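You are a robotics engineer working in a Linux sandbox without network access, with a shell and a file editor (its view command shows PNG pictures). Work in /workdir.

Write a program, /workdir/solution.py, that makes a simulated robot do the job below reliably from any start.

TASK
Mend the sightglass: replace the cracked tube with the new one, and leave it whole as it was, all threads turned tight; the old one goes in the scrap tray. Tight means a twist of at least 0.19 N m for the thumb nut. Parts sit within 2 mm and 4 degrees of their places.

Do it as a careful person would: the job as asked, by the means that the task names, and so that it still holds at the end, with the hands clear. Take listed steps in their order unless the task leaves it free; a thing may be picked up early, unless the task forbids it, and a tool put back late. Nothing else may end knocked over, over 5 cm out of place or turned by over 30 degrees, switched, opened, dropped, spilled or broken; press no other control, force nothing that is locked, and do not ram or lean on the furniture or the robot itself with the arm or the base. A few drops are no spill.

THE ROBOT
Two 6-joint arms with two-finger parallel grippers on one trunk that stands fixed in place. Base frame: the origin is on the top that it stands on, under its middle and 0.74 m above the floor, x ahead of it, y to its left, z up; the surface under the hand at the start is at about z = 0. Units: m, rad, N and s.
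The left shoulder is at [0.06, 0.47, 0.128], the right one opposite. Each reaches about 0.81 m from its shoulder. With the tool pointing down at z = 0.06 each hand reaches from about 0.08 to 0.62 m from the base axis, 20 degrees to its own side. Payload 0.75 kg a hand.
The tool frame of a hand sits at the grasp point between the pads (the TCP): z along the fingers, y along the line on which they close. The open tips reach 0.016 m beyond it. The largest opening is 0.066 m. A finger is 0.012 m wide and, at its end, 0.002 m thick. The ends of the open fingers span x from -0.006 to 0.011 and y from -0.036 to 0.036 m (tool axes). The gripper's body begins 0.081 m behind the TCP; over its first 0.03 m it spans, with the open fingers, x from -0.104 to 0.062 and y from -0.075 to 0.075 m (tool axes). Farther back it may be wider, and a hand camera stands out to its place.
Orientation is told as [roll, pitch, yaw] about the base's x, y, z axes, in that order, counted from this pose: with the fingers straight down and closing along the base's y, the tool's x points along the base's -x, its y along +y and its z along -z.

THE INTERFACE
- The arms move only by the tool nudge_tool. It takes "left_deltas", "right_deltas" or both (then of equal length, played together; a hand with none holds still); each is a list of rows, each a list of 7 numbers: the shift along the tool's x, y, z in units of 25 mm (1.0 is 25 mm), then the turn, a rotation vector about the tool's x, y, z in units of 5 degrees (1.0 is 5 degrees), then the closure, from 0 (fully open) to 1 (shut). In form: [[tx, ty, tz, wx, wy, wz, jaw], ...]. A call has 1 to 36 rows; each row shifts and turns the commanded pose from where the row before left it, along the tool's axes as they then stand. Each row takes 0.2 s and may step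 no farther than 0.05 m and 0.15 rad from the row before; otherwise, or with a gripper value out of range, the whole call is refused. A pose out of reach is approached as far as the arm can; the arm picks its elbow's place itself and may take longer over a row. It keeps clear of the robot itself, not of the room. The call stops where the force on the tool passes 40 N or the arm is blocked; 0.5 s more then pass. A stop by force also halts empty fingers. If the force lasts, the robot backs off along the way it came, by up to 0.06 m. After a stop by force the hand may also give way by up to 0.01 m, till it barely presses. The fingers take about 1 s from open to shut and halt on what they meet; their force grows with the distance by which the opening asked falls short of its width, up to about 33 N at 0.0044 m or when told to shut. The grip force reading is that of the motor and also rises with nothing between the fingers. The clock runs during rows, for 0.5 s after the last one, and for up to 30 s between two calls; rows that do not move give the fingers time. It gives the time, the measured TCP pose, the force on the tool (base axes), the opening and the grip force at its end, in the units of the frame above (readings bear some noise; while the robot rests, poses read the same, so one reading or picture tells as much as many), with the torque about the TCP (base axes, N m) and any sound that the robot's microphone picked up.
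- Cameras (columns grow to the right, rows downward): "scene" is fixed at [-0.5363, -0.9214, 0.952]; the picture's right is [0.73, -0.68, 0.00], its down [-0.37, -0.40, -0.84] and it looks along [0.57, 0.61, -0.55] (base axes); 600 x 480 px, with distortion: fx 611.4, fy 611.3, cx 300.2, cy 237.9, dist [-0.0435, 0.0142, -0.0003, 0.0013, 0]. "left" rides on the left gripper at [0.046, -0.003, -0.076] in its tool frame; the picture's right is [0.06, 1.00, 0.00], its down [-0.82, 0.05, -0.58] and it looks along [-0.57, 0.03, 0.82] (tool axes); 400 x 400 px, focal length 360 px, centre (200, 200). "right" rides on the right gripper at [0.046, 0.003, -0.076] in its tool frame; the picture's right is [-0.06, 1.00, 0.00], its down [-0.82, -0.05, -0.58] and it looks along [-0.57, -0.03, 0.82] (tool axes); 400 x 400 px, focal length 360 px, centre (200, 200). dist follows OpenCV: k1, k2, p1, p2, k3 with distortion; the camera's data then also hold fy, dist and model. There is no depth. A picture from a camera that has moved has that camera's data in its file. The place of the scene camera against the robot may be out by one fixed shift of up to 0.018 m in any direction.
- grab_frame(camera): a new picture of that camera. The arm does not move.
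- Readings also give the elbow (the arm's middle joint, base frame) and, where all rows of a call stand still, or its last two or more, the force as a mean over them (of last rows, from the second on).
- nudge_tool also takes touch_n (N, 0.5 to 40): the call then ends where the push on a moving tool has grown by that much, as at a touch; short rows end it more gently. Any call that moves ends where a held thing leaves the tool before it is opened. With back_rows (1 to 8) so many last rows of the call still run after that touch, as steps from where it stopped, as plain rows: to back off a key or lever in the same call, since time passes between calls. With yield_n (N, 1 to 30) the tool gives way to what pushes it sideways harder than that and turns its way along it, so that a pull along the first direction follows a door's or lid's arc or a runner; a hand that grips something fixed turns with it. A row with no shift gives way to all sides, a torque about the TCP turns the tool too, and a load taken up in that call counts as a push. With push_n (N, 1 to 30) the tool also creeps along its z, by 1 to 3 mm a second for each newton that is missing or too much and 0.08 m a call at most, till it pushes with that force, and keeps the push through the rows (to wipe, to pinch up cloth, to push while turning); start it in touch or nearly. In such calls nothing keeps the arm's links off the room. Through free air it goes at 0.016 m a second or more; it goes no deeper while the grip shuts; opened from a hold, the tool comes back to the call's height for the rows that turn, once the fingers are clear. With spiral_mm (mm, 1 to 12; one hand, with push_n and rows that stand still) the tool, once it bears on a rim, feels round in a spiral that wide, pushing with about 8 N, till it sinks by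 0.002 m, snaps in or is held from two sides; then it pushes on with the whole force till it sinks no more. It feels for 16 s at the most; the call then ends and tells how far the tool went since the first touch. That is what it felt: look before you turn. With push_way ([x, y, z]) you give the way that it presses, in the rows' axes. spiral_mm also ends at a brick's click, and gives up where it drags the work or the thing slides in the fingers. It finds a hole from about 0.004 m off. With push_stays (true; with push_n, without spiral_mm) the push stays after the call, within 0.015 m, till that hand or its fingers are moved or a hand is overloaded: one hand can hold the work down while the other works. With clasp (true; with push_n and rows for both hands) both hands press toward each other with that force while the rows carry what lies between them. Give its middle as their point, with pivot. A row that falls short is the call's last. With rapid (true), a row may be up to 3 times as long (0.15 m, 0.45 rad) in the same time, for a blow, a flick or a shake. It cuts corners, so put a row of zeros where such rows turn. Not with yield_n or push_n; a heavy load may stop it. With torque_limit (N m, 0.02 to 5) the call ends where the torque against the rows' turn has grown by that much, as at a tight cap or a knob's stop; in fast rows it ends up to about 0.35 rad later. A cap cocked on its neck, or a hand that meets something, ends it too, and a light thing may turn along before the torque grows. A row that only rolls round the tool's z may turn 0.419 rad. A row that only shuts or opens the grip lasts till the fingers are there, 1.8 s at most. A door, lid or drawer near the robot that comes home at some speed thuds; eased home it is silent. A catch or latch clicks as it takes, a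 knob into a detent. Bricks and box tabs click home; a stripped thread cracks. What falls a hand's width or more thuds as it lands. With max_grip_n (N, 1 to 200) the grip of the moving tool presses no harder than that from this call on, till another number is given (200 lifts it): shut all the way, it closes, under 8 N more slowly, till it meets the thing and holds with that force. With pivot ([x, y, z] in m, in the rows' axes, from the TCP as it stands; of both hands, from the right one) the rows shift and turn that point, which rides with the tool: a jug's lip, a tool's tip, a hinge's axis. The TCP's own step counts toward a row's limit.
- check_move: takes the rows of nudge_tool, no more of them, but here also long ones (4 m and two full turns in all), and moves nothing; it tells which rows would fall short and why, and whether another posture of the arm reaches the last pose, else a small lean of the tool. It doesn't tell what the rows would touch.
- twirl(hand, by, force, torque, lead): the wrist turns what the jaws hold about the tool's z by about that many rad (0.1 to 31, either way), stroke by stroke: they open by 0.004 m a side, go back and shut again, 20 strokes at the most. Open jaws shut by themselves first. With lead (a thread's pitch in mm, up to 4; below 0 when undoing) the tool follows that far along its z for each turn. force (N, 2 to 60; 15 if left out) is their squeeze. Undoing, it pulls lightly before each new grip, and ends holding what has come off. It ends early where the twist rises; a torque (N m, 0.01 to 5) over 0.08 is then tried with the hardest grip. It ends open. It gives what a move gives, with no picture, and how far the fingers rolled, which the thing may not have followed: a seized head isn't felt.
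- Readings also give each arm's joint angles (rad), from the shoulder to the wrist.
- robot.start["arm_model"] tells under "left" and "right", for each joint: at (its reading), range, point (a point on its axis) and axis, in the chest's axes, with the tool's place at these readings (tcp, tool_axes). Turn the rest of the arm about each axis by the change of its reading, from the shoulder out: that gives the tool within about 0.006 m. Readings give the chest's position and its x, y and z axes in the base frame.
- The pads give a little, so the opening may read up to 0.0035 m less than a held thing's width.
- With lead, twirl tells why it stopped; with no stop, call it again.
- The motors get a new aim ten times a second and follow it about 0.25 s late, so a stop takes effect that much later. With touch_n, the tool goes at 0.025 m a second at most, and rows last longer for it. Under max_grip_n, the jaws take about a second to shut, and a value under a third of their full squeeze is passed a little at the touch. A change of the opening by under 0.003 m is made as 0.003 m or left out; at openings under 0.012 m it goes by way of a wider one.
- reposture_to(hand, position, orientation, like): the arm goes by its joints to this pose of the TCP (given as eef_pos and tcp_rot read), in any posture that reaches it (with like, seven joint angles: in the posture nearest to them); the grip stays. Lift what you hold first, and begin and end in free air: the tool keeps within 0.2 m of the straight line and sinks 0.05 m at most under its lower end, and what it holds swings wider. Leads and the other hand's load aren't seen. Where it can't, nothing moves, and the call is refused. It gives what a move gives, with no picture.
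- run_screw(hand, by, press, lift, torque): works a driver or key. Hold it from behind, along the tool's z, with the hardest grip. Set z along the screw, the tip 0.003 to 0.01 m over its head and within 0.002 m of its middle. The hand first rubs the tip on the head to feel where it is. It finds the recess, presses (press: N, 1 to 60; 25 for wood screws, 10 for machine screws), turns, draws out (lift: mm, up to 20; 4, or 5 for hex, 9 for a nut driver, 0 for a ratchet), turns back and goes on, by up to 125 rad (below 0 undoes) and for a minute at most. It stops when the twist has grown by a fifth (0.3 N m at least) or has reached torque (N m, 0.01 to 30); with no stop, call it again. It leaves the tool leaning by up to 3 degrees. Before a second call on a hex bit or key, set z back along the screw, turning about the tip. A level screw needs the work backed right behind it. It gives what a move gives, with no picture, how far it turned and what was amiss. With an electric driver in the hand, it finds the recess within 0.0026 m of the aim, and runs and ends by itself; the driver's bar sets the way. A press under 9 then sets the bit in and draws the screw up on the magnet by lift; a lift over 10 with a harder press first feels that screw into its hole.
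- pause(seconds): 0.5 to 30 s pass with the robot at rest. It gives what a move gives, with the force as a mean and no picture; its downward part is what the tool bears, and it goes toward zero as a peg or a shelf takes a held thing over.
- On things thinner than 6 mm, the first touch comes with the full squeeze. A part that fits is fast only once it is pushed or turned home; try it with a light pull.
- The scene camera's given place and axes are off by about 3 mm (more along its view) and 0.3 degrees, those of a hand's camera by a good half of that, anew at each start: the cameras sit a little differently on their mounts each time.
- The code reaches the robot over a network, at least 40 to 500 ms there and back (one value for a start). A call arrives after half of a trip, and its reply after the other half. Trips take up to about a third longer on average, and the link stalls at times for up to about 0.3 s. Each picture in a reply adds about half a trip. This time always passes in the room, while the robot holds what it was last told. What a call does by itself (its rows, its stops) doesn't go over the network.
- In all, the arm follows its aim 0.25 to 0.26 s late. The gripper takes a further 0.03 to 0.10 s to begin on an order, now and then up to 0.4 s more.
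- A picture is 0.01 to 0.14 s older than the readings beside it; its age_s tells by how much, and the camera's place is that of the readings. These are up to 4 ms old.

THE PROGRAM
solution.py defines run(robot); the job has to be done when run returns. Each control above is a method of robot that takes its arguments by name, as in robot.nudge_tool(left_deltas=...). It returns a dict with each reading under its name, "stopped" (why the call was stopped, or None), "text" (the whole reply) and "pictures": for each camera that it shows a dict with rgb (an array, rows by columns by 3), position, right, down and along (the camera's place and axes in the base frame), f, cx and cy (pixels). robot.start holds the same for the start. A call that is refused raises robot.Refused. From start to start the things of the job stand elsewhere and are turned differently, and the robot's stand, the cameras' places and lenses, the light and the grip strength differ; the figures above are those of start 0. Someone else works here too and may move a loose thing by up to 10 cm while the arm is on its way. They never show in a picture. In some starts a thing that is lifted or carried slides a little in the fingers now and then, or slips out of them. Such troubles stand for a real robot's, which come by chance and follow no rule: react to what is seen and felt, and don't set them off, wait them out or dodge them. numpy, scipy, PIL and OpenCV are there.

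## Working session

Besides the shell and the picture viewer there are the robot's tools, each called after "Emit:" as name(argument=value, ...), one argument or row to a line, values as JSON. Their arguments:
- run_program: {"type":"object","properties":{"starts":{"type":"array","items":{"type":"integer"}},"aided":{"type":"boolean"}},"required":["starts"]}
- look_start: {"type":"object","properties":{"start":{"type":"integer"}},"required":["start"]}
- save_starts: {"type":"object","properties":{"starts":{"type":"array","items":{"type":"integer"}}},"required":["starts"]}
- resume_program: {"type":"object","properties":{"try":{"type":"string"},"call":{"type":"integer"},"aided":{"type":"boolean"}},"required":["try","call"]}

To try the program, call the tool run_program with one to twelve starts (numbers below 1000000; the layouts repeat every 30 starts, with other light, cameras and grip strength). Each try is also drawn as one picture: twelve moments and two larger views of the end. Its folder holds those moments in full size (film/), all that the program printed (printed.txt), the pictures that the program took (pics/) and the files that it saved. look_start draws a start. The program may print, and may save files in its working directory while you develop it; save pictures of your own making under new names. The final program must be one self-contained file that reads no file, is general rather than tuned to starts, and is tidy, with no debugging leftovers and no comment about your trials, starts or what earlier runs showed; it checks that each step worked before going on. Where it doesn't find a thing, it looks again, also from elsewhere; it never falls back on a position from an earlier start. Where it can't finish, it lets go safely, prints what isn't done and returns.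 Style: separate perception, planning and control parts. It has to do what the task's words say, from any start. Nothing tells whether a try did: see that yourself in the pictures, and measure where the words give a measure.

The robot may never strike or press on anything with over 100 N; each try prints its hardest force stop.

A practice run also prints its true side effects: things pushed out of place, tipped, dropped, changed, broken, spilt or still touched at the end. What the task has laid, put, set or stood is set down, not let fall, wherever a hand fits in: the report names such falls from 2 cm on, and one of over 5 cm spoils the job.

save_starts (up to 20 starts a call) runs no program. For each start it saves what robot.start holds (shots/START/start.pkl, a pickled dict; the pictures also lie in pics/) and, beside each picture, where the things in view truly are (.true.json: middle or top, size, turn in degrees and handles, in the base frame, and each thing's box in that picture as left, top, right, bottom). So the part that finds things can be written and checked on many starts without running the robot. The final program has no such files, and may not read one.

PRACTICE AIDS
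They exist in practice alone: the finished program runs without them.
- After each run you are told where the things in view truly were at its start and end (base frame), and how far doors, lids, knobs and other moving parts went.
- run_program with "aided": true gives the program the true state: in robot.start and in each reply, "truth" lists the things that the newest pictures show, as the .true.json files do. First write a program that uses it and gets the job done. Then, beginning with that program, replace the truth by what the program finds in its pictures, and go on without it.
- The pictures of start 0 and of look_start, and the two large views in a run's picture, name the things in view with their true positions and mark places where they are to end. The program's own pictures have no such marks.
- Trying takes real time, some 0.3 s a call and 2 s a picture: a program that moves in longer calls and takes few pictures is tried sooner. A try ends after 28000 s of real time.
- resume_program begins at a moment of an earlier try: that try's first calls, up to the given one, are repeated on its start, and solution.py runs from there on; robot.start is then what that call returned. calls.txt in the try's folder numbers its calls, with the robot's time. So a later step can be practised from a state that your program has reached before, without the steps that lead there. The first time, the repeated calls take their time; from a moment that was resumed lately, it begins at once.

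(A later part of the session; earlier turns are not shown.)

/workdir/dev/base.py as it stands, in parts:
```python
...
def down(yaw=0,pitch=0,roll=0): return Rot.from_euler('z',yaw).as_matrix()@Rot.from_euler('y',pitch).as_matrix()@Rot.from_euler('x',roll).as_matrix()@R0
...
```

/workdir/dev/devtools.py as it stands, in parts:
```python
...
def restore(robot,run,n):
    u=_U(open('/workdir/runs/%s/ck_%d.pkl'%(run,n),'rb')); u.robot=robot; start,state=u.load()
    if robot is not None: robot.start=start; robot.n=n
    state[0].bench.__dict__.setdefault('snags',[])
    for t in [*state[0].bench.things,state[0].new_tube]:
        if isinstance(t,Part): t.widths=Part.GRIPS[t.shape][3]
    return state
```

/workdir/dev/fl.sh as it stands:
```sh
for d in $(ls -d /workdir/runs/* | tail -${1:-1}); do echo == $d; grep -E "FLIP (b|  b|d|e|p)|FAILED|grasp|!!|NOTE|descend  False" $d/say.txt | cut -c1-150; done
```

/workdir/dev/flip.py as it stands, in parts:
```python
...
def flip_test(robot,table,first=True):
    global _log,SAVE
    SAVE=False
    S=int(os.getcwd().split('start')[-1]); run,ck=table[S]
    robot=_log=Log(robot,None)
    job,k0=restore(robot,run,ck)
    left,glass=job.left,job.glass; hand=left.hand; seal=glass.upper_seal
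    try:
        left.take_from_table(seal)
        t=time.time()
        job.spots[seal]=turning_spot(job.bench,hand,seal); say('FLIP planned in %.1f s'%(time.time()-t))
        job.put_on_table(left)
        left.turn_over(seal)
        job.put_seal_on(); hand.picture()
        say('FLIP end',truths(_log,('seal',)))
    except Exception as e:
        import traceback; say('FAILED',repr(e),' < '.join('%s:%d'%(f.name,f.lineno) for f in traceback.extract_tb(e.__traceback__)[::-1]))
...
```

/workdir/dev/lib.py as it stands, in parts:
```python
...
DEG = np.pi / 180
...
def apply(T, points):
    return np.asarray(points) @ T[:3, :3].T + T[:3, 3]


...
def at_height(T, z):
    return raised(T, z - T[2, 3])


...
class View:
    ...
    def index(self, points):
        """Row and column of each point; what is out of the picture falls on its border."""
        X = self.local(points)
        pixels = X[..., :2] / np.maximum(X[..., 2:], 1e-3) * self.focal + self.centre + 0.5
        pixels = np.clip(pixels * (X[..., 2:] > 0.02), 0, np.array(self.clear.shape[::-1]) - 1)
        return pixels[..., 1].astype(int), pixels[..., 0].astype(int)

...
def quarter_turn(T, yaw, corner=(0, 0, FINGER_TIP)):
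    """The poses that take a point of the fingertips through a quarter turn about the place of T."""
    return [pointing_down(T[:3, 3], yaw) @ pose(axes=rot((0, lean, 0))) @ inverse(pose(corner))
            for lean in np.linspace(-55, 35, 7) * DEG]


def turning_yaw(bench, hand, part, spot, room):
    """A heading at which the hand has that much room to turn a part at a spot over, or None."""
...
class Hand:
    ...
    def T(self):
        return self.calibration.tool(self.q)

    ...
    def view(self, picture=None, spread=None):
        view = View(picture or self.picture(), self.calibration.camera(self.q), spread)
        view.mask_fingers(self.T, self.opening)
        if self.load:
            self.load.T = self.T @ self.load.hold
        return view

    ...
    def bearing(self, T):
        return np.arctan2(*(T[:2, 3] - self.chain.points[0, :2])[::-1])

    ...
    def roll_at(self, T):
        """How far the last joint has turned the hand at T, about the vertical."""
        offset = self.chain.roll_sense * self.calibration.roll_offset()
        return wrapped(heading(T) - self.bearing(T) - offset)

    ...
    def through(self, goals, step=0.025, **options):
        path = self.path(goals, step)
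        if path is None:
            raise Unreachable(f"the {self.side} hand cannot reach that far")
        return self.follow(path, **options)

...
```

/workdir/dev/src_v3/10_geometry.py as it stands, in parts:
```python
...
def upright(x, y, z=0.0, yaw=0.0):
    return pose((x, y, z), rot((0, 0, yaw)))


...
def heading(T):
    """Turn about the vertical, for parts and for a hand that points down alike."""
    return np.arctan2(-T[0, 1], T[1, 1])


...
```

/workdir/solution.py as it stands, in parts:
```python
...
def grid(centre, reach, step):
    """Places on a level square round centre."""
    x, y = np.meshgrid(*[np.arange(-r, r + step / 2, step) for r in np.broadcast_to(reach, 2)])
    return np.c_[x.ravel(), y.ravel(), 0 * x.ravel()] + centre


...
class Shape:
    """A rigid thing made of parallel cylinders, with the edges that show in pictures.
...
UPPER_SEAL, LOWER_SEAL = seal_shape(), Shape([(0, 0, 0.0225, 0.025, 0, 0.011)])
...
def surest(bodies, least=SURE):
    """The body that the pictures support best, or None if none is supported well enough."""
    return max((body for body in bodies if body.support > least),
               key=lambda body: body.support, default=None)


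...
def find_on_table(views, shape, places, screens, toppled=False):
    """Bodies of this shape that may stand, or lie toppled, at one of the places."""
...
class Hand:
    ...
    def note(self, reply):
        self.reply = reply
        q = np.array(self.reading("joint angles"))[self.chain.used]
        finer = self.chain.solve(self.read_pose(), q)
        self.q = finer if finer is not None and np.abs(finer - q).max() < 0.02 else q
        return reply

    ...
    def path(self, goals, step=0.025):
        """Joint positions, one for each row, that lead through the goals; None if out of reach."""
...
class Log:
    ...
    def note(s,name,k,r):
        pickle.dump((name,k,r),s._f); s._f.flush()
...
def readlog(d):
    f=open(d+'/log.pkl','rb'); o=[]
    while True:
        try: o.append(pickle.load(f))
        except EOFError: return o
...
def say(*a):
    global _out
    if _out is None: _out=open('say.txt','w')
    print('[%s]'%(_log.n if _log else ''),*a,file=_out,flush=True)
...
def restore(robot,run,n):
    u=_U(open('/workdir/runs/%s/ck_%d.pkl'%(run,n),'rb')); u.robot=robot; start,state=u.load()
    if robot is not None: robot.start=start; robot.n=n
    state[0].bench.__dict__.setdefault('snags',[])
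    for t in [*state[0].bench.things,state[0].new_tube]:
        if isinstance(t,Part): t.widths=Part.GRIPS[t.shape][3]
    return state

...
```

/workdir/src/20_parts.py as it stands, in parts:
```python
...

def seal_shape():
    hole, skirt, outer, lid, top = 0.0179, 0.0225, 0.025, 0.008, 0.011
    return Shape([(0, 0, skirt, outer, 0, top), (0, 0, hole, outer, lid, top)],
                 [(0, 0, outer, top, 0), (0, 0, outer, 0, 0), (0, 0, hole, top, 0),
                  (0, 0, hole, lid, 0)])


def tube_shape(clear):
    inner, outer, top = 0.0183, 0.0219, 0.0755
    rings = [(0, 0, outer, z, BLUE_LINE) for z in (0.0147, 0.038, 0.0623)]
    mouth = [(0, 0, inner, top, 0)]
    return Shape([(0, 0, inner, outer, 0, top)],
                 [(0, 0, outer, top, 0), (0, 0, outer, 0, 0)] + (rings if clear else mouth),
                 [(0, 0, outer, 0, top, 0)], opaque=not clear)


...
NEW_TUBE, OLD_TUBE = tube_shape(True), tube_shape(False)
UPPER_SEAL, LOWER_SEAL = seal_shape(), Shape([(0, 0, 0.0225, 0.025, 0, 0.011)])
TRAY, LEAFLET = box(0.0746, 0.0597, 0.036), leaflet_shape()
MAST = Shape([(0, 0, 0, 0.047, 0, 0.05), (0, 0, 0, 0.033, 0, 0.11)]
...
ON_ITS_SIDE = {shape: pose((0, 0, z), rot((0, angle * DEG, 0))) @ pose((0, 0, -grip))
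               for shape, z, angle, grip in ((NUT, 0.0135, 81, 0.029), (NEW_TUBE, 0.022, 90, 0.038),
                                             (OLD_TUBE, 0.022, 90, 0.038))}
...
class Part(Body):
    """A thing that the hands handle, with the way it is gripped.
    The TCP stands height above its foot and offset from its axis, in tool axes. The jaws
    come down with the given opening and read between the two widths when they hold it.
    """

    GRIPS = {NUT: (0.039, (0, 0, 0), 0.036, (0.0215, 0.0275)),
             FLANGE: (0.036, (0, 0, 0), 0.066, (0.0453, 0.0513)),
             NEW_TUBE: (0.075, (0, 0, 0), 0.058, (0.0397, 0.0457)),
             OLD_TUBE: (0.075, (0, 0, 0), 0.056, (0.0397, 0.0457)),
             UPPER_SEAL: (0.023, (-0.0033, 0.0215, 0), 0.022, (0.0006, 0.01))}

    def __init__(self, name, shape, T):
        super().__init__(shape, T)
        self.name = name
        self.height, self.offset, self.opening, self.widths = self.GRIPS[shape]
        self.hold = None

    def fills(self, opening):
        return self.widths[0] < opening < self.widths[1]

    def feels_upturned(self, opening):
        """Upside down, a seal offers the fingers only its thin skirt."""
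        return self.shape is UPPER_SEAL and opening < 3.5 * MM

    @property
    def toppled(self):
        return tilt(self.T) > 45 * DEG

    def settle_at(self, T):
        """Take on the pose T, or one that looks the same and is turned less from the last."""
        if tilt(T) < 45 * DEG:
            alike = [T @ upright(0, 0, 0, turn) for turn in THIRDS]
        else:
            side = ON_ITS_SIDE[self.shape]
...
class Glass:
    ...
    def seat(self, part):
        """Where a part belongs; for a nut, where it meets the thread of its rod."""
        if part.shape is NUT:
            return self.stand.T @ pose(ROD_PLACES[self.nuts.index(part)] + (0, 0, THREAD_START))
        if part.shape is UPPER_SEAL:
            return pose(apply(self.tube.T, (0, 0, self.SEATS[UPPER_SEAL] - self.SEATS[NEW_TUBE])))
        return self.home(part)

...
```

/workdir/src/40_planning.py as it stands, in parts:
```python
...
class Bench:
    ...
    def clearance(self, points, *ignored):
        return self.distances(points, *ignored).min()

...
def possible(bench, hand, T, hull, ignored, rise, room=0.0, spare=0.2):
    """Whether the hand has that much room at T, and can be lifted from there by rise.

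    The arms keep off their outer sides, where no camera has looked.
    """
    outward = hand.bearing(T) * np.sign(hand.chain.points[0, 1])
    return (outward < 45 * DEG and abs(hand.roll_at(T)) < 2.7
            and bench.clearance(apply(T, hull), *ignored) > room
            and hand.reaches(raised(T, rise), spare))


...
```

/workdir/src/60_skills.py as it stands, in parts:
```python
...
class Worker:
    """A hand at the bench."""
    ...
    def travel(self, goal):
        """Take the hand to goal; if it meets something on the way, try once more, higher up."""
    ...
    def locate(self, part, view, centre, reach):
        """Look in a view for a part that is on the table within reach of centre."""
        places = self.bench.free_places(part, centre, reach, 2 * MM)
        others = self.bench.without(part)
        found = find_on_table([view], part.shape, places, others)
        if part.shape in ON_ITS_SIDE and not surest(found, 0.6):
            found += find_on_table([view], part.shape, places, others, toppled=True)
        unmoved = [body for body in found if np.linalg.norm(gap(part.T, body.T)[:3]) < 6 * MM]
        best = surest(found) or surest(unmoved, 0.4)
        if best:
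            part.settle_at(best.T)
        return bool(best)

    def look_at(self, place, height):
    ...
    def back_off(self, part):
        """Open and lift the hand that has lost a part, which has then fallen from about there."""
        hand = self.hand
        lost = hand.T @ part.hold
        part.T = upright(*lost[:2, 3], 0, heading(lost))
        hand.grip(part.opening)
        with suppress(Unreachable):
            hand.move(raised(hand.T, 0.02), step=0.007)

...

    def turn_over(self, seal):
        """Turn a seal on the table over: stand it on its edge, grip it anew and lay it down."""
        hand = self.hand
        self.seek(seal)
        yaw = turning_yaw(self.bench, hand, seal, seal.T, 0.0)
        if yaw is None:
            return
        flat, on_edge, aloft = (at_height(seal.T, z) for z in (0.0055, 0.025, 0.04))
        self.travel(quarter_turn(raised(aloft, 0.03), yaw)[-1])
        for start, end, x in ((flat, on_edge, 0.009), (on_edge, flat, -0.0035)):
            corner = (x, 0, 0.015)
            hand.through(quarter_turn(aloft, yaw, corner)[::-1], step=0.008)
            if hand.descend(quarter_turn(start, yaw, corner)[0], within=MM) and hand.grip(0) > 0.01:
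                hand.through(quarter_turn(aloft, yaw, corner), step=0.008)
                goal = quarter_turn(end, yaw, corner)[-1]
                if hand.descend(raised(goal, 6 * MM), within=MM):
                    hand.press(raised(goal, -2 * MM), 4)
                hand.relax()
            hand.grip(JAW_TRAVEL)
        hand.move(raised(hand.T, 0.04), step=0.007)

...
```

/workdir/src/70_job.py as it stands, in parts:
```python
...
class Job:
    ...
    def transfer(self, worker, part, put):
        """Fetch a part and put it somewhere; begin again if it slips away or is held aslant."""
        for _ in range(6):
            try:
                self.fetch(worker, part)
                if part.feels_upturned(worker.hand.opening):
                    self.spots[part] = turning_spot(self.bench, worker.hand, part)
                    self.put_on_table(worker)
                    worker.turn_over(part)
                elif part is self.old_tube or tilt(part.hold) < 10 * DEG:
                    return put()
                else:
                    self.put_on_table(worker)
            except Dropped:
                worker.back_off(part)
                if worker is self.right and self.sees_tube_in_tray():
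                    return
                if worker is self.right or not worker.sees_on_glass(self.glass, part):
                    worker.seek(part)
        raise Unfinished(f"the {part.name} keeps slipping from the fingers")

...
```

```bash
cd /workdir && awk -F'[][]' '$2>=428 && $2<=532' runs/098_start343/say.txt | cut -c1-190 | grep -v "fit find_on_table b:0.[0-4]"; echo; awk -F'[][]' '$2>=565 && $2<=590' runs/099_start340/say.txt | cut -c1-190
```

```text
[429]   fit find_hold b:0.64/149 body[-0.26 -1.63  0.85 -0.39  0.09 -0.  ]
[429]   fit find_hold b:0.59/143 body[-3.63 -2.15  5.86 -0.18  0.15  0.  ]
[429]   fit find_hold b:0.61/150 body[-0.71 -1.21  1.7   0.21 -3.29  0.  ]
[429]   fit find_hold b:0.60/149 body[-1.56 -1.08  4.29  0.13 -3.02  0.  ]
[429]   hold upper seal [-0.26 -1.63  0.85 -0.39  0.09 -0.  ] 
[434] descend  True t780 p [-76.95 303.91  54.92] yaw0 miss [ 0.51  0.69 -0.34  0.25 -0.07  0.15] w1.1 Fz-7 Tz0.04 TRUE [-0.085, 0.28] foot 0.033 tilt 1
[436] NOTE dropped upper seal [-79.14 281.6    9.55] [([-0.086, 0.279, 0.006], 0)]
[444]   fit find_on_glass b:0.52/261 body[ -2.09  -2.77 -11.3    8.22   8.94   0.01]
[444]   fit find_on_glass b:0.34/270 body[ 2.09 -1.62 -4.05  7.79  8.81 -0.01]
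[444]   fit find_on_glass b:0.42/268 body[ -3.83  -3.29  -5.72 -10.32  17.02   0.  ]
[444] NOTE on glass False [-79.14 281.6    0.  ] tilt 0.0
[448]   fit find_on_table b:0.72/92 body[ 0.44 -0.17 -0.18  0.01 -0.   -0.  ]
[448] locate ['upper seal'] True t806 p [-79.12 357.11 220.74] yaw-90  w65.9 Fz2 Tz-0.04 TRUE [-0.086, 0.279] foot 0.0 tilt 0
[448]  seek upper seal [-79.14 281.6    0.  ] [-80.7  285.43  -0.18]
[452]   fit find_on_table b:0.65/156 body[-0.66  1.19  0.55 -0.02 -0.01  0.  ]
[452] locate ['upper seal'] True t811 p [-63.15 297.39 109.  ] yaw-45  w65.9 Fz4 Tz-0.03 TRUE [-0.086, 0.279] foot 0.0 tilt 0
[462] descend  True t830 p [-59.34 296.11  24.33] yaw-45 miss [ 0.48  0.62  0.79 -0.11  0.13  0.15] w21.6 Fz-6 Tz0.01 
[465] grasp ['upper seal'] False t834 p [-60.2  294.86  74.92] yaw-45  w21.9 Fz-7 Tz0.02 TRUE [-0.084, 0.278] foot 0.0 tilt 0
[469]   fit find_on_table b:0.65/142 body[-0.64  0.25 -0.11 -0.01  0.   -0.  ]
[469] locate ['upper seal'] True t838 p [-58.46 296.73 111.27] yaw-45  w65.9 Fz-4 Tz-0.03 TRUE [-0.084, 0.278] foot 0.0 tilt 0
[474] descend  True t848 p [-58.22 294.26  22.5 ] yaw-45 miss [ 0.24  0.51 -0.39  0.06 -0.17 -0.07] w22.4 Fz4 Tz0.08 
[475] grasp ['upper seal'] True t850 p [-57.91 294.57  21.49] yaw-45  w2.2 Fz4 Tz0.06 TRUE [-0.082, 0.279] foot 0.0 tilt 0
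[483]   fit find_hold b:0.65/152 body[ 0.   -1.68  1.46 -0.21 -0.09 -0.  ]
[483]   fit find_hold b:0.61/154 body[-1.48 -1.21  3.04  0.17 -3.34  0.  ]
[483]   fit find_hold b:0.58/146 body[-2.86 -2.16  4.55 -0.19  0.51  0.  ]
[483]   fit find_hold b:0.60/154 body[-1.33 -1.08  5.71  0.07 -3.    0.  ]
[483]   hold upper seal [ 0.   -1.68  1.46 -0.21 -0.09 -0.  ] 
[489] descend  True t868 p [-60.31 294.52  55.49] yaw-45 miss [ 1.1   0.28  0.52 -0.08 -0.16 -0.04] w2.2 Fz-6 Tz0.07 TRUE [-0.085, 0.279] foot 0.033 tilt 1
[493] descend  True t875 p [-60.88 294.18  27.4 ] yaw-45 miss [ 0.52 -0.05 -0.57  0.07 -0.38 -0.15] w2.2 Fz4 Tz0.04 TRUE [-0.086, 0.279] foot 0.005 tilt 2
[497] press  True t881 p [-61.5  293.91  21.32] yaw-45 miss [-0.1  -0.32 20.35 -0.09 -0.07  0.17] w2.2 Fz10 Tz0.06 TRUE [-0.086, 0.278] foot 0.0 tilt 0
[500] release   t885 p [-60.98 293.75  56.31] yaw-45  w22.1 Fz-7 Tz-0.06 
[500] set_down  True t885 p [-60.98 293.75  56.31] yaw-45  w22.1 Fz-7 Tz-0.06 
[500] FLIP begins [-80.12 279.44   0.  ] r 0.24 []
[504]   fit find_on_table b:0.70/92 body[-1.3   0.59 -0.56  0.02  0.02 -0.  ]
[504] locate ['upper seal'] True t889 p [-117.37  346.34  217.41] yaw-60  w65.9 Fz-4 Tz-0.05 TRUE [-0.086, 0.278] foot 0.0 tilt 0
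[504]  seek upper seal [-80.12 279.44   0.  ] [-83.42 284.03  -0.56]
[514] descend  True t905 p [-88.74 288.74  20.38] yaw-38 miss [ 0.32  0.36 -1.09  0.01 -0.51 -0.31] w65.9 Fz4 Tz0.03 
[516] FLIP grip 0.000 w0.0 p [-89.63 288.73  20.09] tilt 55 [([-0.066, 0.264, 0.006], 0)]
[517] FLIP   before opening [([-0.066, 0.264, 0.006], 0)] F3
[519] FLIP grip 0.066 w65.6 p [-89.96 288.83  19.9 ] tilt 55 [([-0.066, 0.264, 0.006], 0)]
[524] descend  True t923 p [-95.53 292.46  31.13] yaw-38 miss [-0.79 -0.3   0.39  0.01 -0.03  0.04] w65.6 Fz-6 Tz-0.04 
[526] FLIP grip 0.000 w0.0 p [-96.06 292.55  32.03] tilt 55 [([-0.066, 0.264, 0.006], 0)]
[527] FLIP   before opening [([-0.066, 0.264, 0.006], 0)] F-6
[529] FLIP grip 0.066 w65.9 p [-96.46 292.45  32.33] tilt 55 [([-0.066, 0.264, 0.006], 0)]
[531] FLIP done [([-0.066, 0.264, 0.006], 0)]

[565] FLIP   before opening [([0.273, 0.523, 0.006], 179)] F2
[567] FLIP grip 0.066 w65.8 p [266.35 513.4   19.98] tilt 35 [([0.274, 0.523, 0.006], 180)]
[569] FLIP done [([0.274, 0.523, 0.006], 180)]
[573]   fit find_on_table b:0.80/144 body[-0.26 -0.16 -0.61 -0.   -0.   -0.  ]
[573]   fit find_on_table b:0.12/80 body[-0.54  0.08  0.01 -0.   -0.   -0.  ]
[573]   fit find_on_table b:0.12/132 body[-0.77  0.61  0.03  0.01  0.01 -0.  ]
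[573] locate ['upper seal'] True t892 p [260.51 539.75 112.26] yaw30  w65.8 Fz-1 Tz-0.04 TRUE [0.274, 0.523] foot 0.0 tilt 180
[583] descend  True t909 p [259.39 542.63  22.45] yaw30 miss [ 0.15 -0.55  0.05 -0.1  -0.04  0.18] w22.4 Fz-4 Tz0.01 
[586] grasp ['upper seal'] False t913 p [258.43 542.88  70.82] yaw30  w22.0 Fz-8 Tz-0.01 TRUE [0.236, 0.465] foot 0.0 tilt 180
[590]   fit find_on_table b:0.15/88 body[-1.66  1.19 -0.09 -0.   -0.   -0.  ]
[590]   fit find_on_table b:0.08/93 body[ 0.48  0.82 -0.07 -0.    0.   -0.  ]
[590]   fit find_on_table b:0.10/110 body[ 0.8  -0.68  0.05  0.   -0.   -0.  ]
[590] locate ['upper seal'] False t916 p [259.71 544.91 109.42] yaw30  w65.4 Fz-4 Tz-0.02 TRUE [0.17, 0.06] foot 0.058 tilt 0
```

```bash
cd /workdir && python3 - <<'EOF'
def between(path, a, b, new):
    s = open(path).read()
    i, j = s.index(a), s.index(b)
    open(path, "w").write(s[:i] + new + s[j:])
between("src/60_skills.py", "    def turn_over(", "        for start, end, x in", '''    def turn_over(self, seal):
        """Turn a seal on the table over: stand it on its edge, grip it anew and lay it down."""
        hand, place = self.hand, seal.T[:3, 3]
        yaw = turning_yaw(self.bench, hand, seal, seal.T, 0.0)
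        if yaw is None:
            return
        hand.jaw = 0.0
        self.travel(quarter_turn(at_height(seal.T, 0.06), yaw)[-1])
        if not self.locate(seal, hand.view(), place, 0.012):
            return
        flat, on_edge, aloft = (at_height(seal.T, z) for z in (0.0055, 0.025, 0.04))
''')
EOF
./build.sh dev/trace.py dev/flip.py
```

```text
(no output)
```

Emit:
resume_program(
  try="086_start343",
  call=394,
  aided=true,
)

```text
start 343: the program ran to its end; ended at 948 s after 138 calls; force stops 0; side effects: none; picture: runs/100_start343/film.png
truly, at the start (base frame, m): new tube middle [0.054, 0.109, 0.038], turned 137.0 degrees; top flange middle [0.17, 0.11, 0.152], turned -90.0 degrees; thumb nut middle [0.214, 0.11, 0.164], turned -90.0 degrees; thumb nut middle [0.148, 0.148, 0.164], turned -90.0 degrees; thumb nut middle [0.148, 0.072, 0.164], turned -90.0 degrees; cracked tube middle [0.17, 0.11, 0.099], turned -90.0 degrees; scrap tray top [0.212, -0.172, 0.004], turned -71.0 degrees; leaflet middle [0.374, 0.402, 0.133], turned -96.0 degrees; scrap tray middle [0.212, -0.172, 0.02], turned -71.0 degrees
truly, at the end (base frame, m): rubber seal middle [0.169, 0.109, 0.064], turned -90.0 degrees; new tube middle [0.17, 0.109, 0.099], turned -145.0 degrees; rubber seal middle [-0.038, 0.209, 0.035], turned -104.0 degrees; top flange middle [0.005, 0.229, 0.017], turned -75.0 degrees; thumb nut middle [-0.116, 0.207, 0.018], turned -47.0 degrees; thumb nut middle [0.338, 0.059, 0.018], turned -75.0 degrees; thumb nut middle [0.116, 0.248, 0.018], turned -49.0 degrees; cracked tube middle [0.187, -0.05, 0.038], turned -91.0 degrees; scrap tray top [0.212, -0.172, 0.004], turned -71.0 degrees; leaflet middle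 [0.374, 0.402, 0.133], turned -96.0 degrees; scrap tray middle [0.212, -0.172, 0.02], turned -71.0 degrees
```

Emit:
resume_program(
  try="091_start209",
  call=360,
  aided=true,
)

```text
start 209: the program ran to its end; ended at 991 s after 208 calls; force stops 0; side effects: none; picture: runs/101_start209/film.png
truly, at the start (base frame, m): new tube middle [0.21, 0.479, 0.038], turned -43.0 degrees; top flange middle [0.17, 0.11, 0.152], turned -90.0 degrees; thumb nut middle [0.214, 0.11, 0.164], turned -90.0 degrees; thumb nut middle [0.148, 0.148, 0.164], turned -90.0 degrees; thumb nut middle [0.148, 0.072, 0.164], turned -90.0 degrees; cracked tube middle [0.17, 0.11, 0.099], turned -90.0 degrees; scrap tray top [0.158, -0.096, 0.004], turned -116.0 degrees; leaflet middle [0.445, 0.289, 0.133], turned -74.0 degrees
truly, at the end (base frame, m): rubber seal middle [0.17, 0.11, 0.063], turned -91.0 degrees; new tube middle [0.17, 0.11, 0.099], turned -59.0 degrees; rubber seal middle [0.17, 0.11, 0.134], turned -67.0 degrees; top flange middle [0.178, 0.287, 0.017], turned -89.0 degrees; thumb nut middle [-0.008, 0.185, 0.018], turned -31.0 degrees; thumb nut middle [-0.038, 0.255, 0.018], turned -36.0 degrees; thumb nut middle [-0.097, 0.205, 0.018], turned -31.0 degrees; cracked tube middle [0.304, -0.002, 0.038], turned -76.0 degrees; scrap tray top [0.158, -0.096, 0.004], turned -116.0 degrees; scrap tray middle [0.158, -0.096, 0.02], turned -116.0 degrees; leaflet middle [0.445, 0.289, 0.133], turned -74.0 degrees; can bell middle [-0.1, 0.09, 0.015], turned -77.0 degrees
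```

Emit:
resume_program(
  try="091_start315",
  call=397,
  aided=true,
)

```text
start 315: the program ran to its end; ended at 1042 s after 148 calls; force stops 0; side effects: none; picture: runs/102_start315/film.png
truly, at the start (base frame, m): new tube middle [0.248, 0.438, 0.038], turned 176.0 degrees; top flange middle [0.17, 0.11, 0.152], turned -90.0 degrees; thumb nut middle [0.214, 0.11, 0.164], turned -90.0 degrees; thumb nut middle [0.148, 0.072, 0.164], turned -90.0 degrees; cracked tube middle [0.17, 0.11, 0.099], turned -90.0 degrees; scrap tray top [0.086, -0.194, 0.004], turned -64.0 degrees; leaflet middle [0.437, 0.276, 0.133], turned -108.0 degrees
truly, at the end (base frame, m): rubber seal middle [0.17, 0.111, 0.063], turned -94.0 degrees; new tube middle [0.17, 0.111, 0.099], turned 111.0 degrees; rubber seal middle [0.169, 0.111, 0.142], turned -163.0 degrees; top flange middle [0.189, 0.293, 0.017], turned -89.0 degrees; thumb nut middle [-0.019, 0.174, 0.018], turned -29.0 degrees; thumb nut middle [-0.051, 0.245, 0.018], turned -33.0 degrees; thumb nut middle [-0.105, 0.305, 0.018], turned -61.0 degrees; cracked tube middle [0.209, -0.048, 0.038], turned -91.0 degrees; scrap tray top [0.086, -0.194, 0.004], turned -64.0 degrees; can bell middle [-0.1, 0.09, 0.015], turned -77.0 degrees; leaflet middle [0.437, 0.276, 0.133], turned -108.0 degrees; scrap tray middle [0.086, -0.194, 0.02], turned -64.0 degrees
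```

Emit:
resume_program(
  try="091_start325",
  call=395,
  aided=true,
)

```text
start 325: the program ran to its end; ended at 1050 s after 215 calls; force stops 2, the hardest at 51 N; side effects: none; picture: runs/103_start325/film.png
truly, at the start (base frame, m): rubber seal middle [0.22, 0.11, 0.063], turned -90.0 degrees; new tube middle [0.292, 0.306, 0.038], turned 10.0 degrees; top flange middle [0.22, 0.11, 0.152], turned -90.0 degrees; thumb nut middle [0.264, 0.11, 0.164], turned -90.0 degrees; thumb nut middle [0.198, 0.148, 0.164], turned -90.0 degrees; thumb nut middle [0.198, 0.072, 0.164], turned -90.0 degrees; cracked tube middle [0.22, 0.11, 0.099], turned -90.0 degrees; scrap tray top [0.213, -0.079, 0.004], turned -85.0 degrees; leaflet middle [0.503, 0.311, 0.133], turned -85.0 degrees
truly, at the end (base frame, m): rubber seal middle [0.22, 0.111, 0.064], turned -88.0 degrees; new tube middle [0.22, 0.111, 0.099], turned -17.0 degrees; top flange middle [0.046, 0.234, 0.017], turned -77.0 degrees; thumb nut middle [-0.061, 0.277, 0.018], turned -80.0 degrees; thumb nut middle [-0.067, 0.186, 0.018], turned -44.0 degrees; cracked tube middle [0.091, -0.067, 0.038], turned -106.0 degrees; scrap tray top [0.213, -0.079, 0.004], turned -85.0 degrees; can bell middle [-0.05, 0.09, 0.015], turned -77.0 degrees; scrap tray middle [0.213, -0.079, 0.02], turned -85.0 degrees
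```

```bash
cd /workdir && dev/fl.sh 4 | cut -c1-120
```

```text
== /workdir/runs/100_start343
[390] grasp ['upper seal'] True t710 p [-89.92 281.45  22.07] yaw-135  w5.7 Fz0 Tz0.02 TRUE [-0.108, 0.297] foot 0.0 til
[394] NOTE dropped upper seal [ 49.61 138.31 137.81] [([0.084, 0.16, 0.006], 0)]
[402] NOTE on glass False [ 49.61 138.31   0.  ] tilt 0.0
[532] FAILED Unfinished('the upper seal is not to be found') seek:1631 < _seek:2394 < transfer:2095 < fit_in:2129 < put_
[532] FLIP end rubber seal [0.169, 0.109, 0.064] y-90.0 t0
== /workdir/runs/101_start209
[372] grasp ['upper seal'] True t690 p [ 54.04 273.    23.27] yaw-0  w6.9 Fz0 Tz-0.05 TRUE [0.051, 0.258] foot 0.0 tilt 
[376] FLIP planned in 11.6 s
[399] FLIP begins [-90.47 280.41   0.  ] r 0.24 []
[423] FLIP   before opening [([-0.087, 0.285, 0.025], 90)] F-2
[444] FLIP   before opening [([-0.089, 0.286, 0.006], 1)] F-0
[448] FLIP done [([-0.089, 0.286, 0.006], 0)]
[458] grasp ['upper seal'] True t824 p [-76.98 299.25  21.31] yaw-30  w1.9 Fz3 Tz0.01 TRUE [-0.089, 0.284] foot 0.0 tilt
[466]   hold upper seal [-0.26 -1.43  6.18 -0.05 -1.18 -0.  ] NOTE slid
[485] FLIP begins [-89.28 280.18   0.  ] r 0.24 []
[511] FLIP   before opening [([-0.088, 0.283, 0.024], 90)] F-1
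[529] FLIP   before opening [([-0.09, 0.284, 0.01], 179)] F-1
[533] FLIP done [([-0.09, 0.283, 0.006], 180)]
[544] grasp ['upper seal'] True t957 p [-73.02 292.28  23.89] yaw-45  w6.5 Fz-0 Tz0.05 TRUE [-0.088, 0.284] foot 0.0 til
[568] FLIP end rubber seal [0.17, 0.11, 0.063] y-91.0 t0; rubber seal [0.17, 0.11, 0.134] y-67.0 t180
== /workdir/runs/102_start315
[411] grasp ['upper seal'] True t814 p [ 42.25 271.55  22.37] yaw-0  w6.6 Fz0 Tz0.00 TRUE [0.038, 0.248] foot 0.0 tilt 1
[417] FLIP planned in 7.1 s
[438] FLIP begins [300.6  489.59   0.  ] r 0.24 []
[460] FLIP   before opening [([0.294, 0.497, 0.024], 90)] F7
[476] descend  False t927 p [304.46 492.73  27.23] yaw65 miss [ 0.28 -0.28  1.44 -0.16 -0.23 -0.  ] w20.9 Fz20 Tz-0.06 
[478] FLIP   before opening [([0.294, 0.495, 0.006], 2)] F11
[482] FLIP done [([0.294, 0.495, 0.006], 0)]
[496] descend  False t960 p [281.5  499.78  18.78] yaw60 miss [-2.53 -0.74 -1.27 -0.09  0.58 -0.33] w20.2 Fz26 Tz-0.11 
[498] grasp ['upper seal'] False t963 p [285.35 500.34  68.01] yaw60  w22.4 Fz-8 Tz0.04 TRUE [0.294, 0.495] foot 0.0 til
[508] grasp ['upper seal'] True t981 p [292.65 507.79  19.13] yaw30  w5.9 Fz0 Tz-0.03 TRUE [0.293, 0.495] foot 0.0 tilt 
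[513]   hold upper seal [-0.86  0.71  2.4   0.06 -4.78 -0.  ] NOTE slid
[545] FLIP end rubber seal [0.17, 0.111, 0.063] y-94.0 t0; rubber seal [0.169, 0.111, 0.142] y-163.0 t0
== /workdir/runs/103_start325
[409] grasp ['upper seal'] True t727 p [263.31 421.7   22.72] yaw60  w5.8 Fz-0 Tz-0.03 TRUE [0.281, 0.402] foot 0.0 tilt
[413] FLIP planned in 1.2 s
[432] FLIP begins [288.7  390.13   0.  ] r 0.24 []
[454] FLIP   before opening [([0.29, 0.384, 0.025], 92)] F5
[466] FLIP   before opening [([0.269, 0.384, 0.025], 90)] F-3
[470] FLIP done [([0.268, 0.384, 0.024], 90)]
[482] NOTE seek upper seal [289.62 387.81   1.2 ] [267.87 407.8    0.12]
[603]   !! stopped in row 12 (left hand): the force on the tool passed its limit at 51 N (the readings are from after th
[605]   !! stopped in row 5 (left hand): the force on the tool passed its limit at 44 N (the readings are from after the
[610] FAILED Unfinished('the upper seal is not to be found') seek:1631 < _seek:2394 < take_from_table:1683 < fetch:2067 
```

```bash
cd /workdir && cat > /tmp/cls.py <<'EOF'
src=open('/workdir/solution.py').read(); exec(src)
import glob
fit=_fit
hole, skirt, outer, lid, top = 0.0179, 0.0225, 0.025, 0.003, 0.011
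UP=Shape([(0,0,skirt,outer,0,top),(0,0,hole,outer,0,lid)],[(0,0,outer,top,0),(0,0,outer,0,0),(0,0,skirt,top,0),(0,0,hole,lid,0),(0,0,hole,0,0)])
def scan(d,ckrun,ck,first,last=10**9):
    job,_=restore(None,ckrun,ck); hand=job.left.hand
    L=readlog(d)
    for k,(n,kw,r) in enumerate(L):
        if n=='nudge_tool' and 'refused' not in r: hand.note(r)
        if first<=k<=last and n=='grab_frame' and kw['camera']=='left' and hand.opening>.06:
            for t in r.get('truth',[]):
                if t['name']=='rubber seal' and t['centre'][2]<.008:
                    v=hand.view(r['pictures']['left']); c=np.array(t['centre'])*(1,1,0)
                    dist=np.linalg.norm(v.T[:3,3]-c)
                    if dist>.36 or v.T[2,3]<.08: continue
                    P=grid(c,.016,.002); o=[]
                    for s in (UPPER_SEAL,UP):
                        b=surest(find_on_table([v],s,P,[]),0.0); o.append((b.support,b.T[2,3]*1e3) if b else (0,0))
                    if max(o)[0]>.45: print('%-6s'%('upright' if t['tilt']>90 else 'FLIPPED'),d[-12:],k,'d%.2f'%dist,'%.2f z%.1f | %.2f z%.1f'%(*o[0],*o[1]),'diff %+.2f'%(o[0][0]-o[1][0]),flush=True)
if sys.argv[1]=='a':
    for d,cr,ck in (('097_start328','091_start328',392),('098_start343','086_start343',378),('099_start340','091_start340',451),('101_start209','091_start209',360),('102_start315','091_start315',397)):
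        scan('/workdir/runs/'+d,cr,ck,ck if d[:3] in('098','099') else 0)
else:
    for d in sorted(glob.glob('/workdir/runs/086_*')+glob.glob('/workdir/runs/091_*')):
        try: cks=[int(l.split()[2]) for l in open(d+'/say.txt') if 'CHECKPOINT' in l and ('put_tube_in' in l)]
        except Exception: continue
        if cks: scan(d,os.path.basename(d),cks[0],cks[0],cks[0]+12)
EOF
(timeout 500 python3 /tmp/cls.py a > /tmp/a.txt 2>&1 &) ; timeout 500 python3 /tmp/cls.py b > /tmp/b.txt 2>&1; sleep 20; cat /tmp/a.txt /tmp/b.txt | sort -k1,1 -k4,4 | cut -c1-90
```

```text
FLIPPED 097_start328 85 d0.11 0.52 z-0.7 | 0.74 z-0.1 diff -0.22
FLIPPED 101_start209 86 d0.12 0.48 z1.0 | 0.69 z-0.3 diff -0.22
FLIPPED 102_start315 83 d0.12 0.65 z-3.3 | 0.78 z1.9 diff -0.13
FLIPPED 097_start328 87 d0.15 0.76 z-4.3 | 0.82 z0.5 diff -0.06
FLIPPED 102_start315 85 d0.15 0.79 z-2.7 | 0.84 z1.7 diff -0.04
FLIPPED 101_start209 88 d0.16 0.58 z-0.6 | 0.79 z-0.5 diff -0.21
FLIPPED 101_start209 131 d0.17 0.65 z-0.6 | 0.79 z-0.3 diff -0.14
FLIPPED 097_start328 114 d0.19 0.61 z-0.2 | 0.77 z-0.3 diff -0.16
FLIPPED 097_start328 91 d0.19 0.65 z-2.1 | 0.79 z-0.1 diff -0.14
FLIPPED 102_start315 105 d0.19 0.66 z-2.6 | 0.79 z0.7 diff -0.13
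FLIPPED 102_start315 89 d0.19 0.67 z-3.0 | 0.79 z0.4 diff -0.12
FLIPPED 101_start209 92 d0.20 0.64 z-0.4 | 0.75 z0.3 diff -0.11
FLIPPED 097_start328 110 d0.32 0.74 z-0.5 | 0.77 z-0.2 diff -0.02
FLIPPED 097_start328 151 d0.32 0.73 z-0.3 | 0.77 z-0.2 diff -0.04
upright 097_start328 191 d0.11 0.74 z1.0 | 0.50 z1.7 diff +0.24
upright 101_start209 171 d0.12 0.75 z0.3 | 0.44 z0.4 diff +0.31
upright 097_start328 193 d0.14 0.74 z0.6 | 0.51 z1.2 diff +0.23
upright 101_start209 173 d0.16 0.83 z0.0 | 0.46 z0.1 diff +0.37
upright 102_start315 47 d0.16 0.78 z1.7 | 0.43 z0.7 diff +0.35
upright 101_start209 45 d0.17 0.81 z0.6 | 0.47 z0.7 diff +0.35
upright 086_start339 358 d0.19 0.73 z-0.7 | 0.47 z-0.3 diff +0.26
upright 086_start342 357 d0.19 0.75 z-0.4 | 0.58 z0.6 diff +0.17
upright 086_start343 382 d0.19 0.81 z-1.3 | 0.58 z2.5 diff +0.24
upright 086_start346 414 d0.19 0.75 z-0.4 | 0.52 z0.4 diff +0.24
upright 086_start347 352 d0.19 0.79 z-0.0 | 0.57 z2.1 diff +0.22
upright 086_start348 354 d0.19 0.82 z-0.1 | 0.57 z-0.4 diff +0.25
upright 086_start350 376 d0.19 0.78 z-0.9 | 0.51 z0.7 diff +0.27
upright 091_start300 365 d0.19 0.76 z-0.0 | 0.47 z0.4 diff +0.29
upright 091_start315 401 d0.19 0.75 z-0.9 | 0.53 z3.0 diff +0.22
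upright 097_start328 197 d0.19 0.74 z0.2 | 0.56 z3.3 diff +0.18
upright 102_start315 4 d0.19 0.77 z-0.6 | 0.55 z3.6 diff +0.23
upright 086_start341 357 d0.20 0.75 z0.2 | 0.58 z0.5 diff +0.18
upright 086_start344 362 d0.20 0.78 z0.1 | 0.54 z2.8 diff +0.24
upright 086_start345 379 d0.20 0.80 z-0.9 | 0.56 z-1.0 diff +0.24
upright 091_start209 364 d0.20 0.76 z0.1 | 0.45 z0.3 diff +0.30
upright 091_start328 396 d0.20 0.73 z0.0 | 0.55 z0.3 diff +0.18
upright 091_start340 455 d0.20 0.81 z0.2 | 0.51 z0.3 diff +0.30
upright 097_start328 4 d0.20 0.76 z-0.1 | 0.55 z0.1 diff +0.21
upright 101_start209 177 d0.20 0.79 z0.4 | 0.47 z0.1 diff +0.33
upright 101_start209 4 d0.20 0.77 z0.2 | 0.43 z0.4 diff +0.34
upright 097_start328 41 d0.32 0.76 z0.0 | 0.53 z-0.2 diff +0.24
```

```bash
cd /workdir && python3 - <<'EOF'
def sub(path, old, new):
    s = open(path).read()
    assert s.count(old) == 1, (path, old, s.count(old))
    open(path, "w").write(s.replace(old, new))
def between(path, a, b, new):
    s = open(path).read()
    i, j = s.index(a), s.index(b)
    open(path, "w").write(s[:i] + new + s[j:])
P="/workdir/src/"
between(P+"20_parts.py", "def seal_shape", "def tube_shape", '''def seal_shapes():
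    """A seal with its lip up, and one with its lip down."""
    hole, skirt, outer, lip, top = 0.0179, 0.0225, 0.025, 0.003, 0.011
    wall = Shape([(0, 0, skirt, outer, 0, top)], [(0, 0, outer, top, 0), (0, 0, outer, 0, 0)])
    lip_up, lip_down = (Shape([(0, 0, hole, outer, z, z + lip)],
                              [(0, 0, hole, z + lip, 0), (0, 0, hole, z, 0)]) for z in (top - lip, 0))
    return wall + lip_up, wall + lip_down + Shape(circles=[(0, 0, skirt, top, 0)])


''')
sub(P+"20_parts.py", "UPPER_SEAL, LOWER_SEAL = seal_shape(), Shape([(0, 0, 0.0225, 0.025, 0, 0.011)])\n",
 "UPPER_SEAL, UPTURNED_SEAL = seal_shapes()\nLOWER_SEAL = Shape([(0, 0, 0.0225, 0.025, 0, 0.011)])\n")
sub(P+"20_parts.py", "0.022, (0.0006, 0.01))}", "0.022, (0.004, 0.01))}")
between(P+"20_parts.py", "        self.height, self.offset, self.opening, self.widths", "    @property\n    def toppled", '''        self.height, self.offset, self.opening = self.GRIPS[shape][:3]
        self.hold, self.upturned = None, False

    @property
    def widths(self):
        """An upturned seal offers the fingers only its thin skirt."""
        return (0.0006, 0.01) if self.upturned else self.GRIPS[self.shape][3]

    def fills(self, opening):
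        return self.widths[0] < opening < self.widths[1]

''')
sub(P+"70_job.py", "if part.feels_upturned(worker.hand.opening):", "if part.upturned:")
sub(P+"60_skills.py", '''        if part.shape in ON_ITS_SIDE and not''', '''        if part.shape is UPPER_SEAL:
            found += find_on_table([view], UPTURNED_SEAL, places, others)
        if part.shape in ON_ITS_SIDE and not''')
sub(P+"60_skills.py", '''            part.settle_at(best.T)
''', '''            part.settle_at(best.T)
            part.upturned = best.shape is UPTURNED_SEAL
''')
sub(P+"60_skills.py", "hand.through(quarter_turn(aloft, yaw, corner)[::-1], step=0.008)", "hand.through(quarter_turn(on_edge, yaw, corner)[::-1], step=0.008)")
sub(P+"60_skills.py", "if not self.locate(seal, hand.view(), place, 0.012):", "if not (self.locate(seal, hand.view(), place, 0.012) and seal.upturned):")
sub(P+"60_skills.py", '''        part.T = upright(*lost[:2, 3], 0, heading(lost))
''', '''        part.T, part.upturned = upright(*lost[:2, 3], 0, heading(lost)), False
''')
s=open("/workdir/dev/devtools.py").read()
s=s.replace("t.widths=Part.GRIPS[t.shape][3]","t.__dict__.setdefault('upturned',False)")
open("/workdir/dev/devtools.py","w").write(s)
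sub("/workdir/dev/flip.py","        left.turn_over(seal)\n","""        _l=Worker.locate
        def lie(s,p,*a):
            r=_l(s,p,*a); p.upturned=True; return r
        Worker.locate=lie; left.turn_over(seal); Worker.locate=_l
""")
EOF
grep -n "class Shape" -A32 src/10_geometry.py | head -60; awk 'length>100' src/*.py
python3 - <<'EOF'
import pickle
f=open('/workdir/runs/103_start325/log.pkl','rb'); k=395
while True:
    try: n,kw,r=pickle.load(f)
    except EOFError: break
    if k>=594 and 'left_eef_pos' in r: print(k,n,r['left_eef_pos'],r['left_tcp_rot'],r['left_contact_force'],r['left_elbow'],r['stopped'] and 'STOP')
    k+=1
EOF
```

```text
110:class Shape:
111-    """A rigid thing made of parallel cylinders, with the edges that show in pictures.
112-
113-    solids   (x, y, inner radius, outer radius, bottom, top): these hide what lies behind
114-    circles  (x, y, radius, z, contrast)
115-    walls    (x, y, radius, bottom, top, contrast): the two outlines of a cylinder
116-    lines    (from, to, contrast)
117-    blocks   (outward normals, offsets): convex lumps, which do so too
118-    contrast is +1 where the outside is brighter, -1 where it is darker, 0 for either, and
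119-    BLUE_LINE for a printed line.
120-    """
121-
122-    def __init__(self, solids=(), circles=(), walls=(), lines=(), blocks=(), opaque=True):
123-        self.solids, self.circles, self.walls = list(solids), list(circles), list(walls)
124-        self.lines, self.blocks, self.opaque = list(lines), list(blocks), opaque
125-
126-    def __add__(self, other):
127-        return Shape(self.solids + other.solids, self.circles + other.circles,
128-                     self.walls + other.walls, self.lines + other.lines,
129-                     self.blocks + other.blocks, self.opaque and other.opaque)
130-
131-    def distance(self, points):
132-        """How far each point is from the thing, its bores, and the space just under it."""
133-        x, y, z = np.asarray(points).T
134-        gaps = [np.maximum(np.hypot(x - cx, y - cy) - outer, np.maximum(z0 - 0.02 - z, z - z1))
135-                for cx, cy, _, outer, z0, z1 in self.solids]
136-        gaps += [(points @ normals.T - offsets).max(1) for normals, offsets in self.blocks]
137-        return np.min(gaps, axis=0)
138-
139-    def hull(self):
140-        """Points round the rims of the solids."""
141-        ring = np.array([direction(a) for a in np.arange(0, 360, 15) * DEG])
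142-        return np.concatenate([ring * outer + (x, y, z) for x, y, _, outer, *ends in self.solids
                              [(0, 0, hole, z + lip, 0), (0, 0, hole, z, 0)]) for z in (top - lip, 0))
594 nudge_tool [0.2588, -0.0025, 0.2132] [-0.059, -0.039, -1.627] [-7.0, 15.5, -6.5] [0.151, 0.27, 0.3401] None
598 nudge_tool [0.1393, -0.0056, 0.2087] [-0.063, -0.014, -1.616] [3.7, -15.6, 5.5] [0.095, 0.2891, 0.3721] None
602 nudge_tool [0.3359, 0.5975, 0.2064] [-0.045, 0.073, 1.567] [6.8, 3.7, 4.7] [0.0639, 0.472, 0.4339] None
603 nudge_tool [0.3784, 0.7454, 0.2003] [0.033, 0.113, 2.213] [8.5, 8.4, 4.4] [0.1541, 0.56, 0.4052] STOP
605 nudge_tool [0.3918, 0.7493, 0.2277] [0.068, 0.11, 2.295] [9.9, 8.0, 5.8] [0.1691, 0.572, 0.3949] STOP
608 nudge_tool [0.4256, 0.2032, 0.2121] [-0.018, 0.031, -0.279] [-5.0, 3.5, -0.4] [0.1891, 0.378, 0.3901] None
609 nudge_tool [0.0417, -0.0022, 0.2063] [-0.054, -0.017, -2.148] [-0.1, 12.1, -6.1] [0.0571, 0.293, 0.3777] None
```

View /workdir/runs/103_start325/film.png

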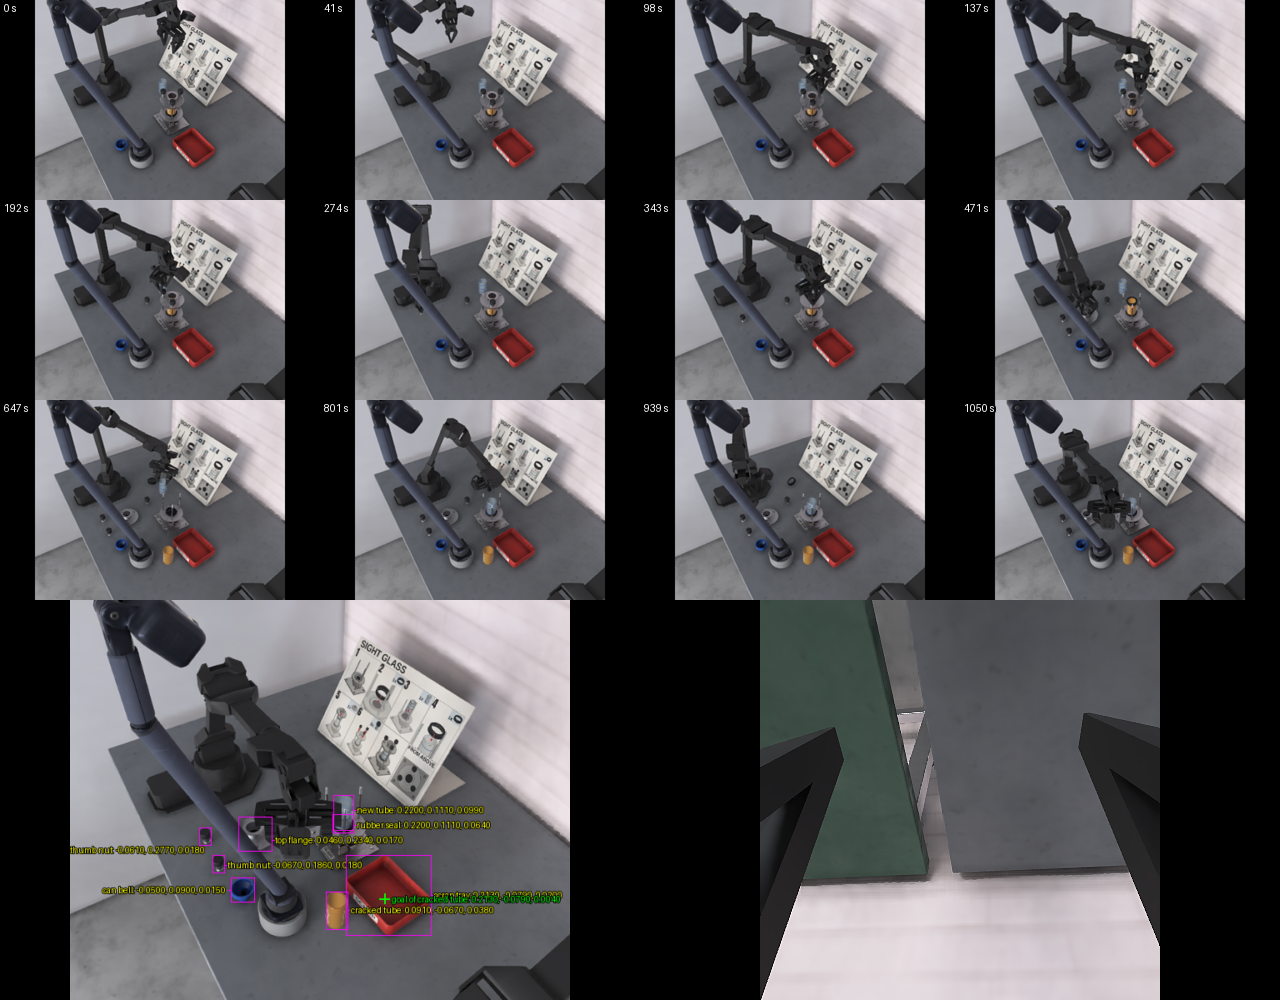

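```bash
cd /workdir && python3 - <<'EOF'
def sub(path, old, new):
    s = open(path).read()
    assert s.count(old) == 1, (path, old, s.count(old))
    open(path, "w").write(s.replace(old, new))
P="/workdir/src/"
sub(P+"40_planning.py", '''    outward = hand.bearing(T) * np.sign(hand.chain.points[0, 1])
    return (outward < 45 * DEG and abs(hand.roll_at(T)) < 2.7
            and bench.clearance(apply(T, hull), *ignored) > room
''', '''    outward, points = hand.bearing(T) * np.sign(hand.chain.points[0, 1]), apply(T, hull)
    return (outward < 45 * DEG and np.abs(points[:, 1]).max() < 0.73 and abs(hand.roll_at(T)) < 2.7
            and bench.clearance(points, *ignored) > room
''')
sub(P+"20_parts.py", '''    lip_up, lip_down = (Shape([(0, 0, hole, outer, z, z + lip)],
                              [(0, 0, hole, z + lip, 0), (0, 0, hole, z, 0)]) for z in (top - lip, 0))
''', '''    lip_up, lip_down = (
        Shape([(0, 0, hole, outer, z, z + lip)], [(0, 0, hole, z + lip, 0), (0, 0, hole, z, 0)])
        for z in (top - lip, 0))
''')
EOF
awk 'length>100' src/*.py; ./build.sh dev/trace.py dev/flip.py; grep -h "new tube middle" -r runs/*/printed.txt 2>/dev/null | head -1; python3 - <<'EOF'
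import glob,json
ys=[]
for f in glob.glob('/workdir/shots/*/**/*.true.json',recursive=True):
    d=json.load(open(f)); d=d if isinstance(d,list) else d.get('things',d)
    for t in d:
        if isinstance(t,dict) and t.get('name')=='new tube': ys.append(tuple(t.get('centre',t.get('middle')))[:2])
print(sorted(set(ys),key=lambda p:-p[1])[:5])
EOF
```

```text
[(0.21, 0.479), (0.248, 0.438), (0.18, 0.397), (0.194, 0.357), (0.082, 0.327)]
```

Emit:
resume_program(
  try="091_start315",
  call=397,
  aided=true,
)

```text
start 315: the program ran to its end; ended at 1165 s after 200 calls; force stops 0; side effects: none; picture: runs/104_start315/film.png
truly, at the start (base frame, m): new tube middle [0.248, 0.438, 0.038], turned 176.0 degrees; top flange middle [0.17, 0.11, 0.152], turned -90.0 degrees; thumb nut middle [0.214, 0.11, 0.164], turned -90.0 degrees; thumb nut middle [0.148, 0.072, 0.164], turned -90.0 degrees; cracked tube middle [0.17, 0.11, 0.099], turned -90.0 degrees; scrap tray top [0.086, -0.194, 0.004], turned -64.0 degrees; leaflet middle [0.437, 0.276, 0.133], turned -108.0 degrees
truly, at the end (base frame, m): rubber seal middle [0.17, 0.111, 0.064], turned -93.0 degrees; new tube middle [0.171, 0.111, 0.099], turned 111.0 degrees; top flange middle [0.189, 0.293, 0.017], turned -89.0 degrees; thumb nut middle [-0.051, 0.245, 0.018], turned -33.0 degrees; thumb nut middle [-0.105, 0.305, 0.018], turned -61.0 degrees; cracked tube middle [0.209, -0.048, 0.038], turned -91.0 degrees; scrap tray top [0.086, -0.194, 0.004], turned -64.0 degrees; can bell middle [-0.1, 0.09, 0.015], turned -77.0 degrees
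```

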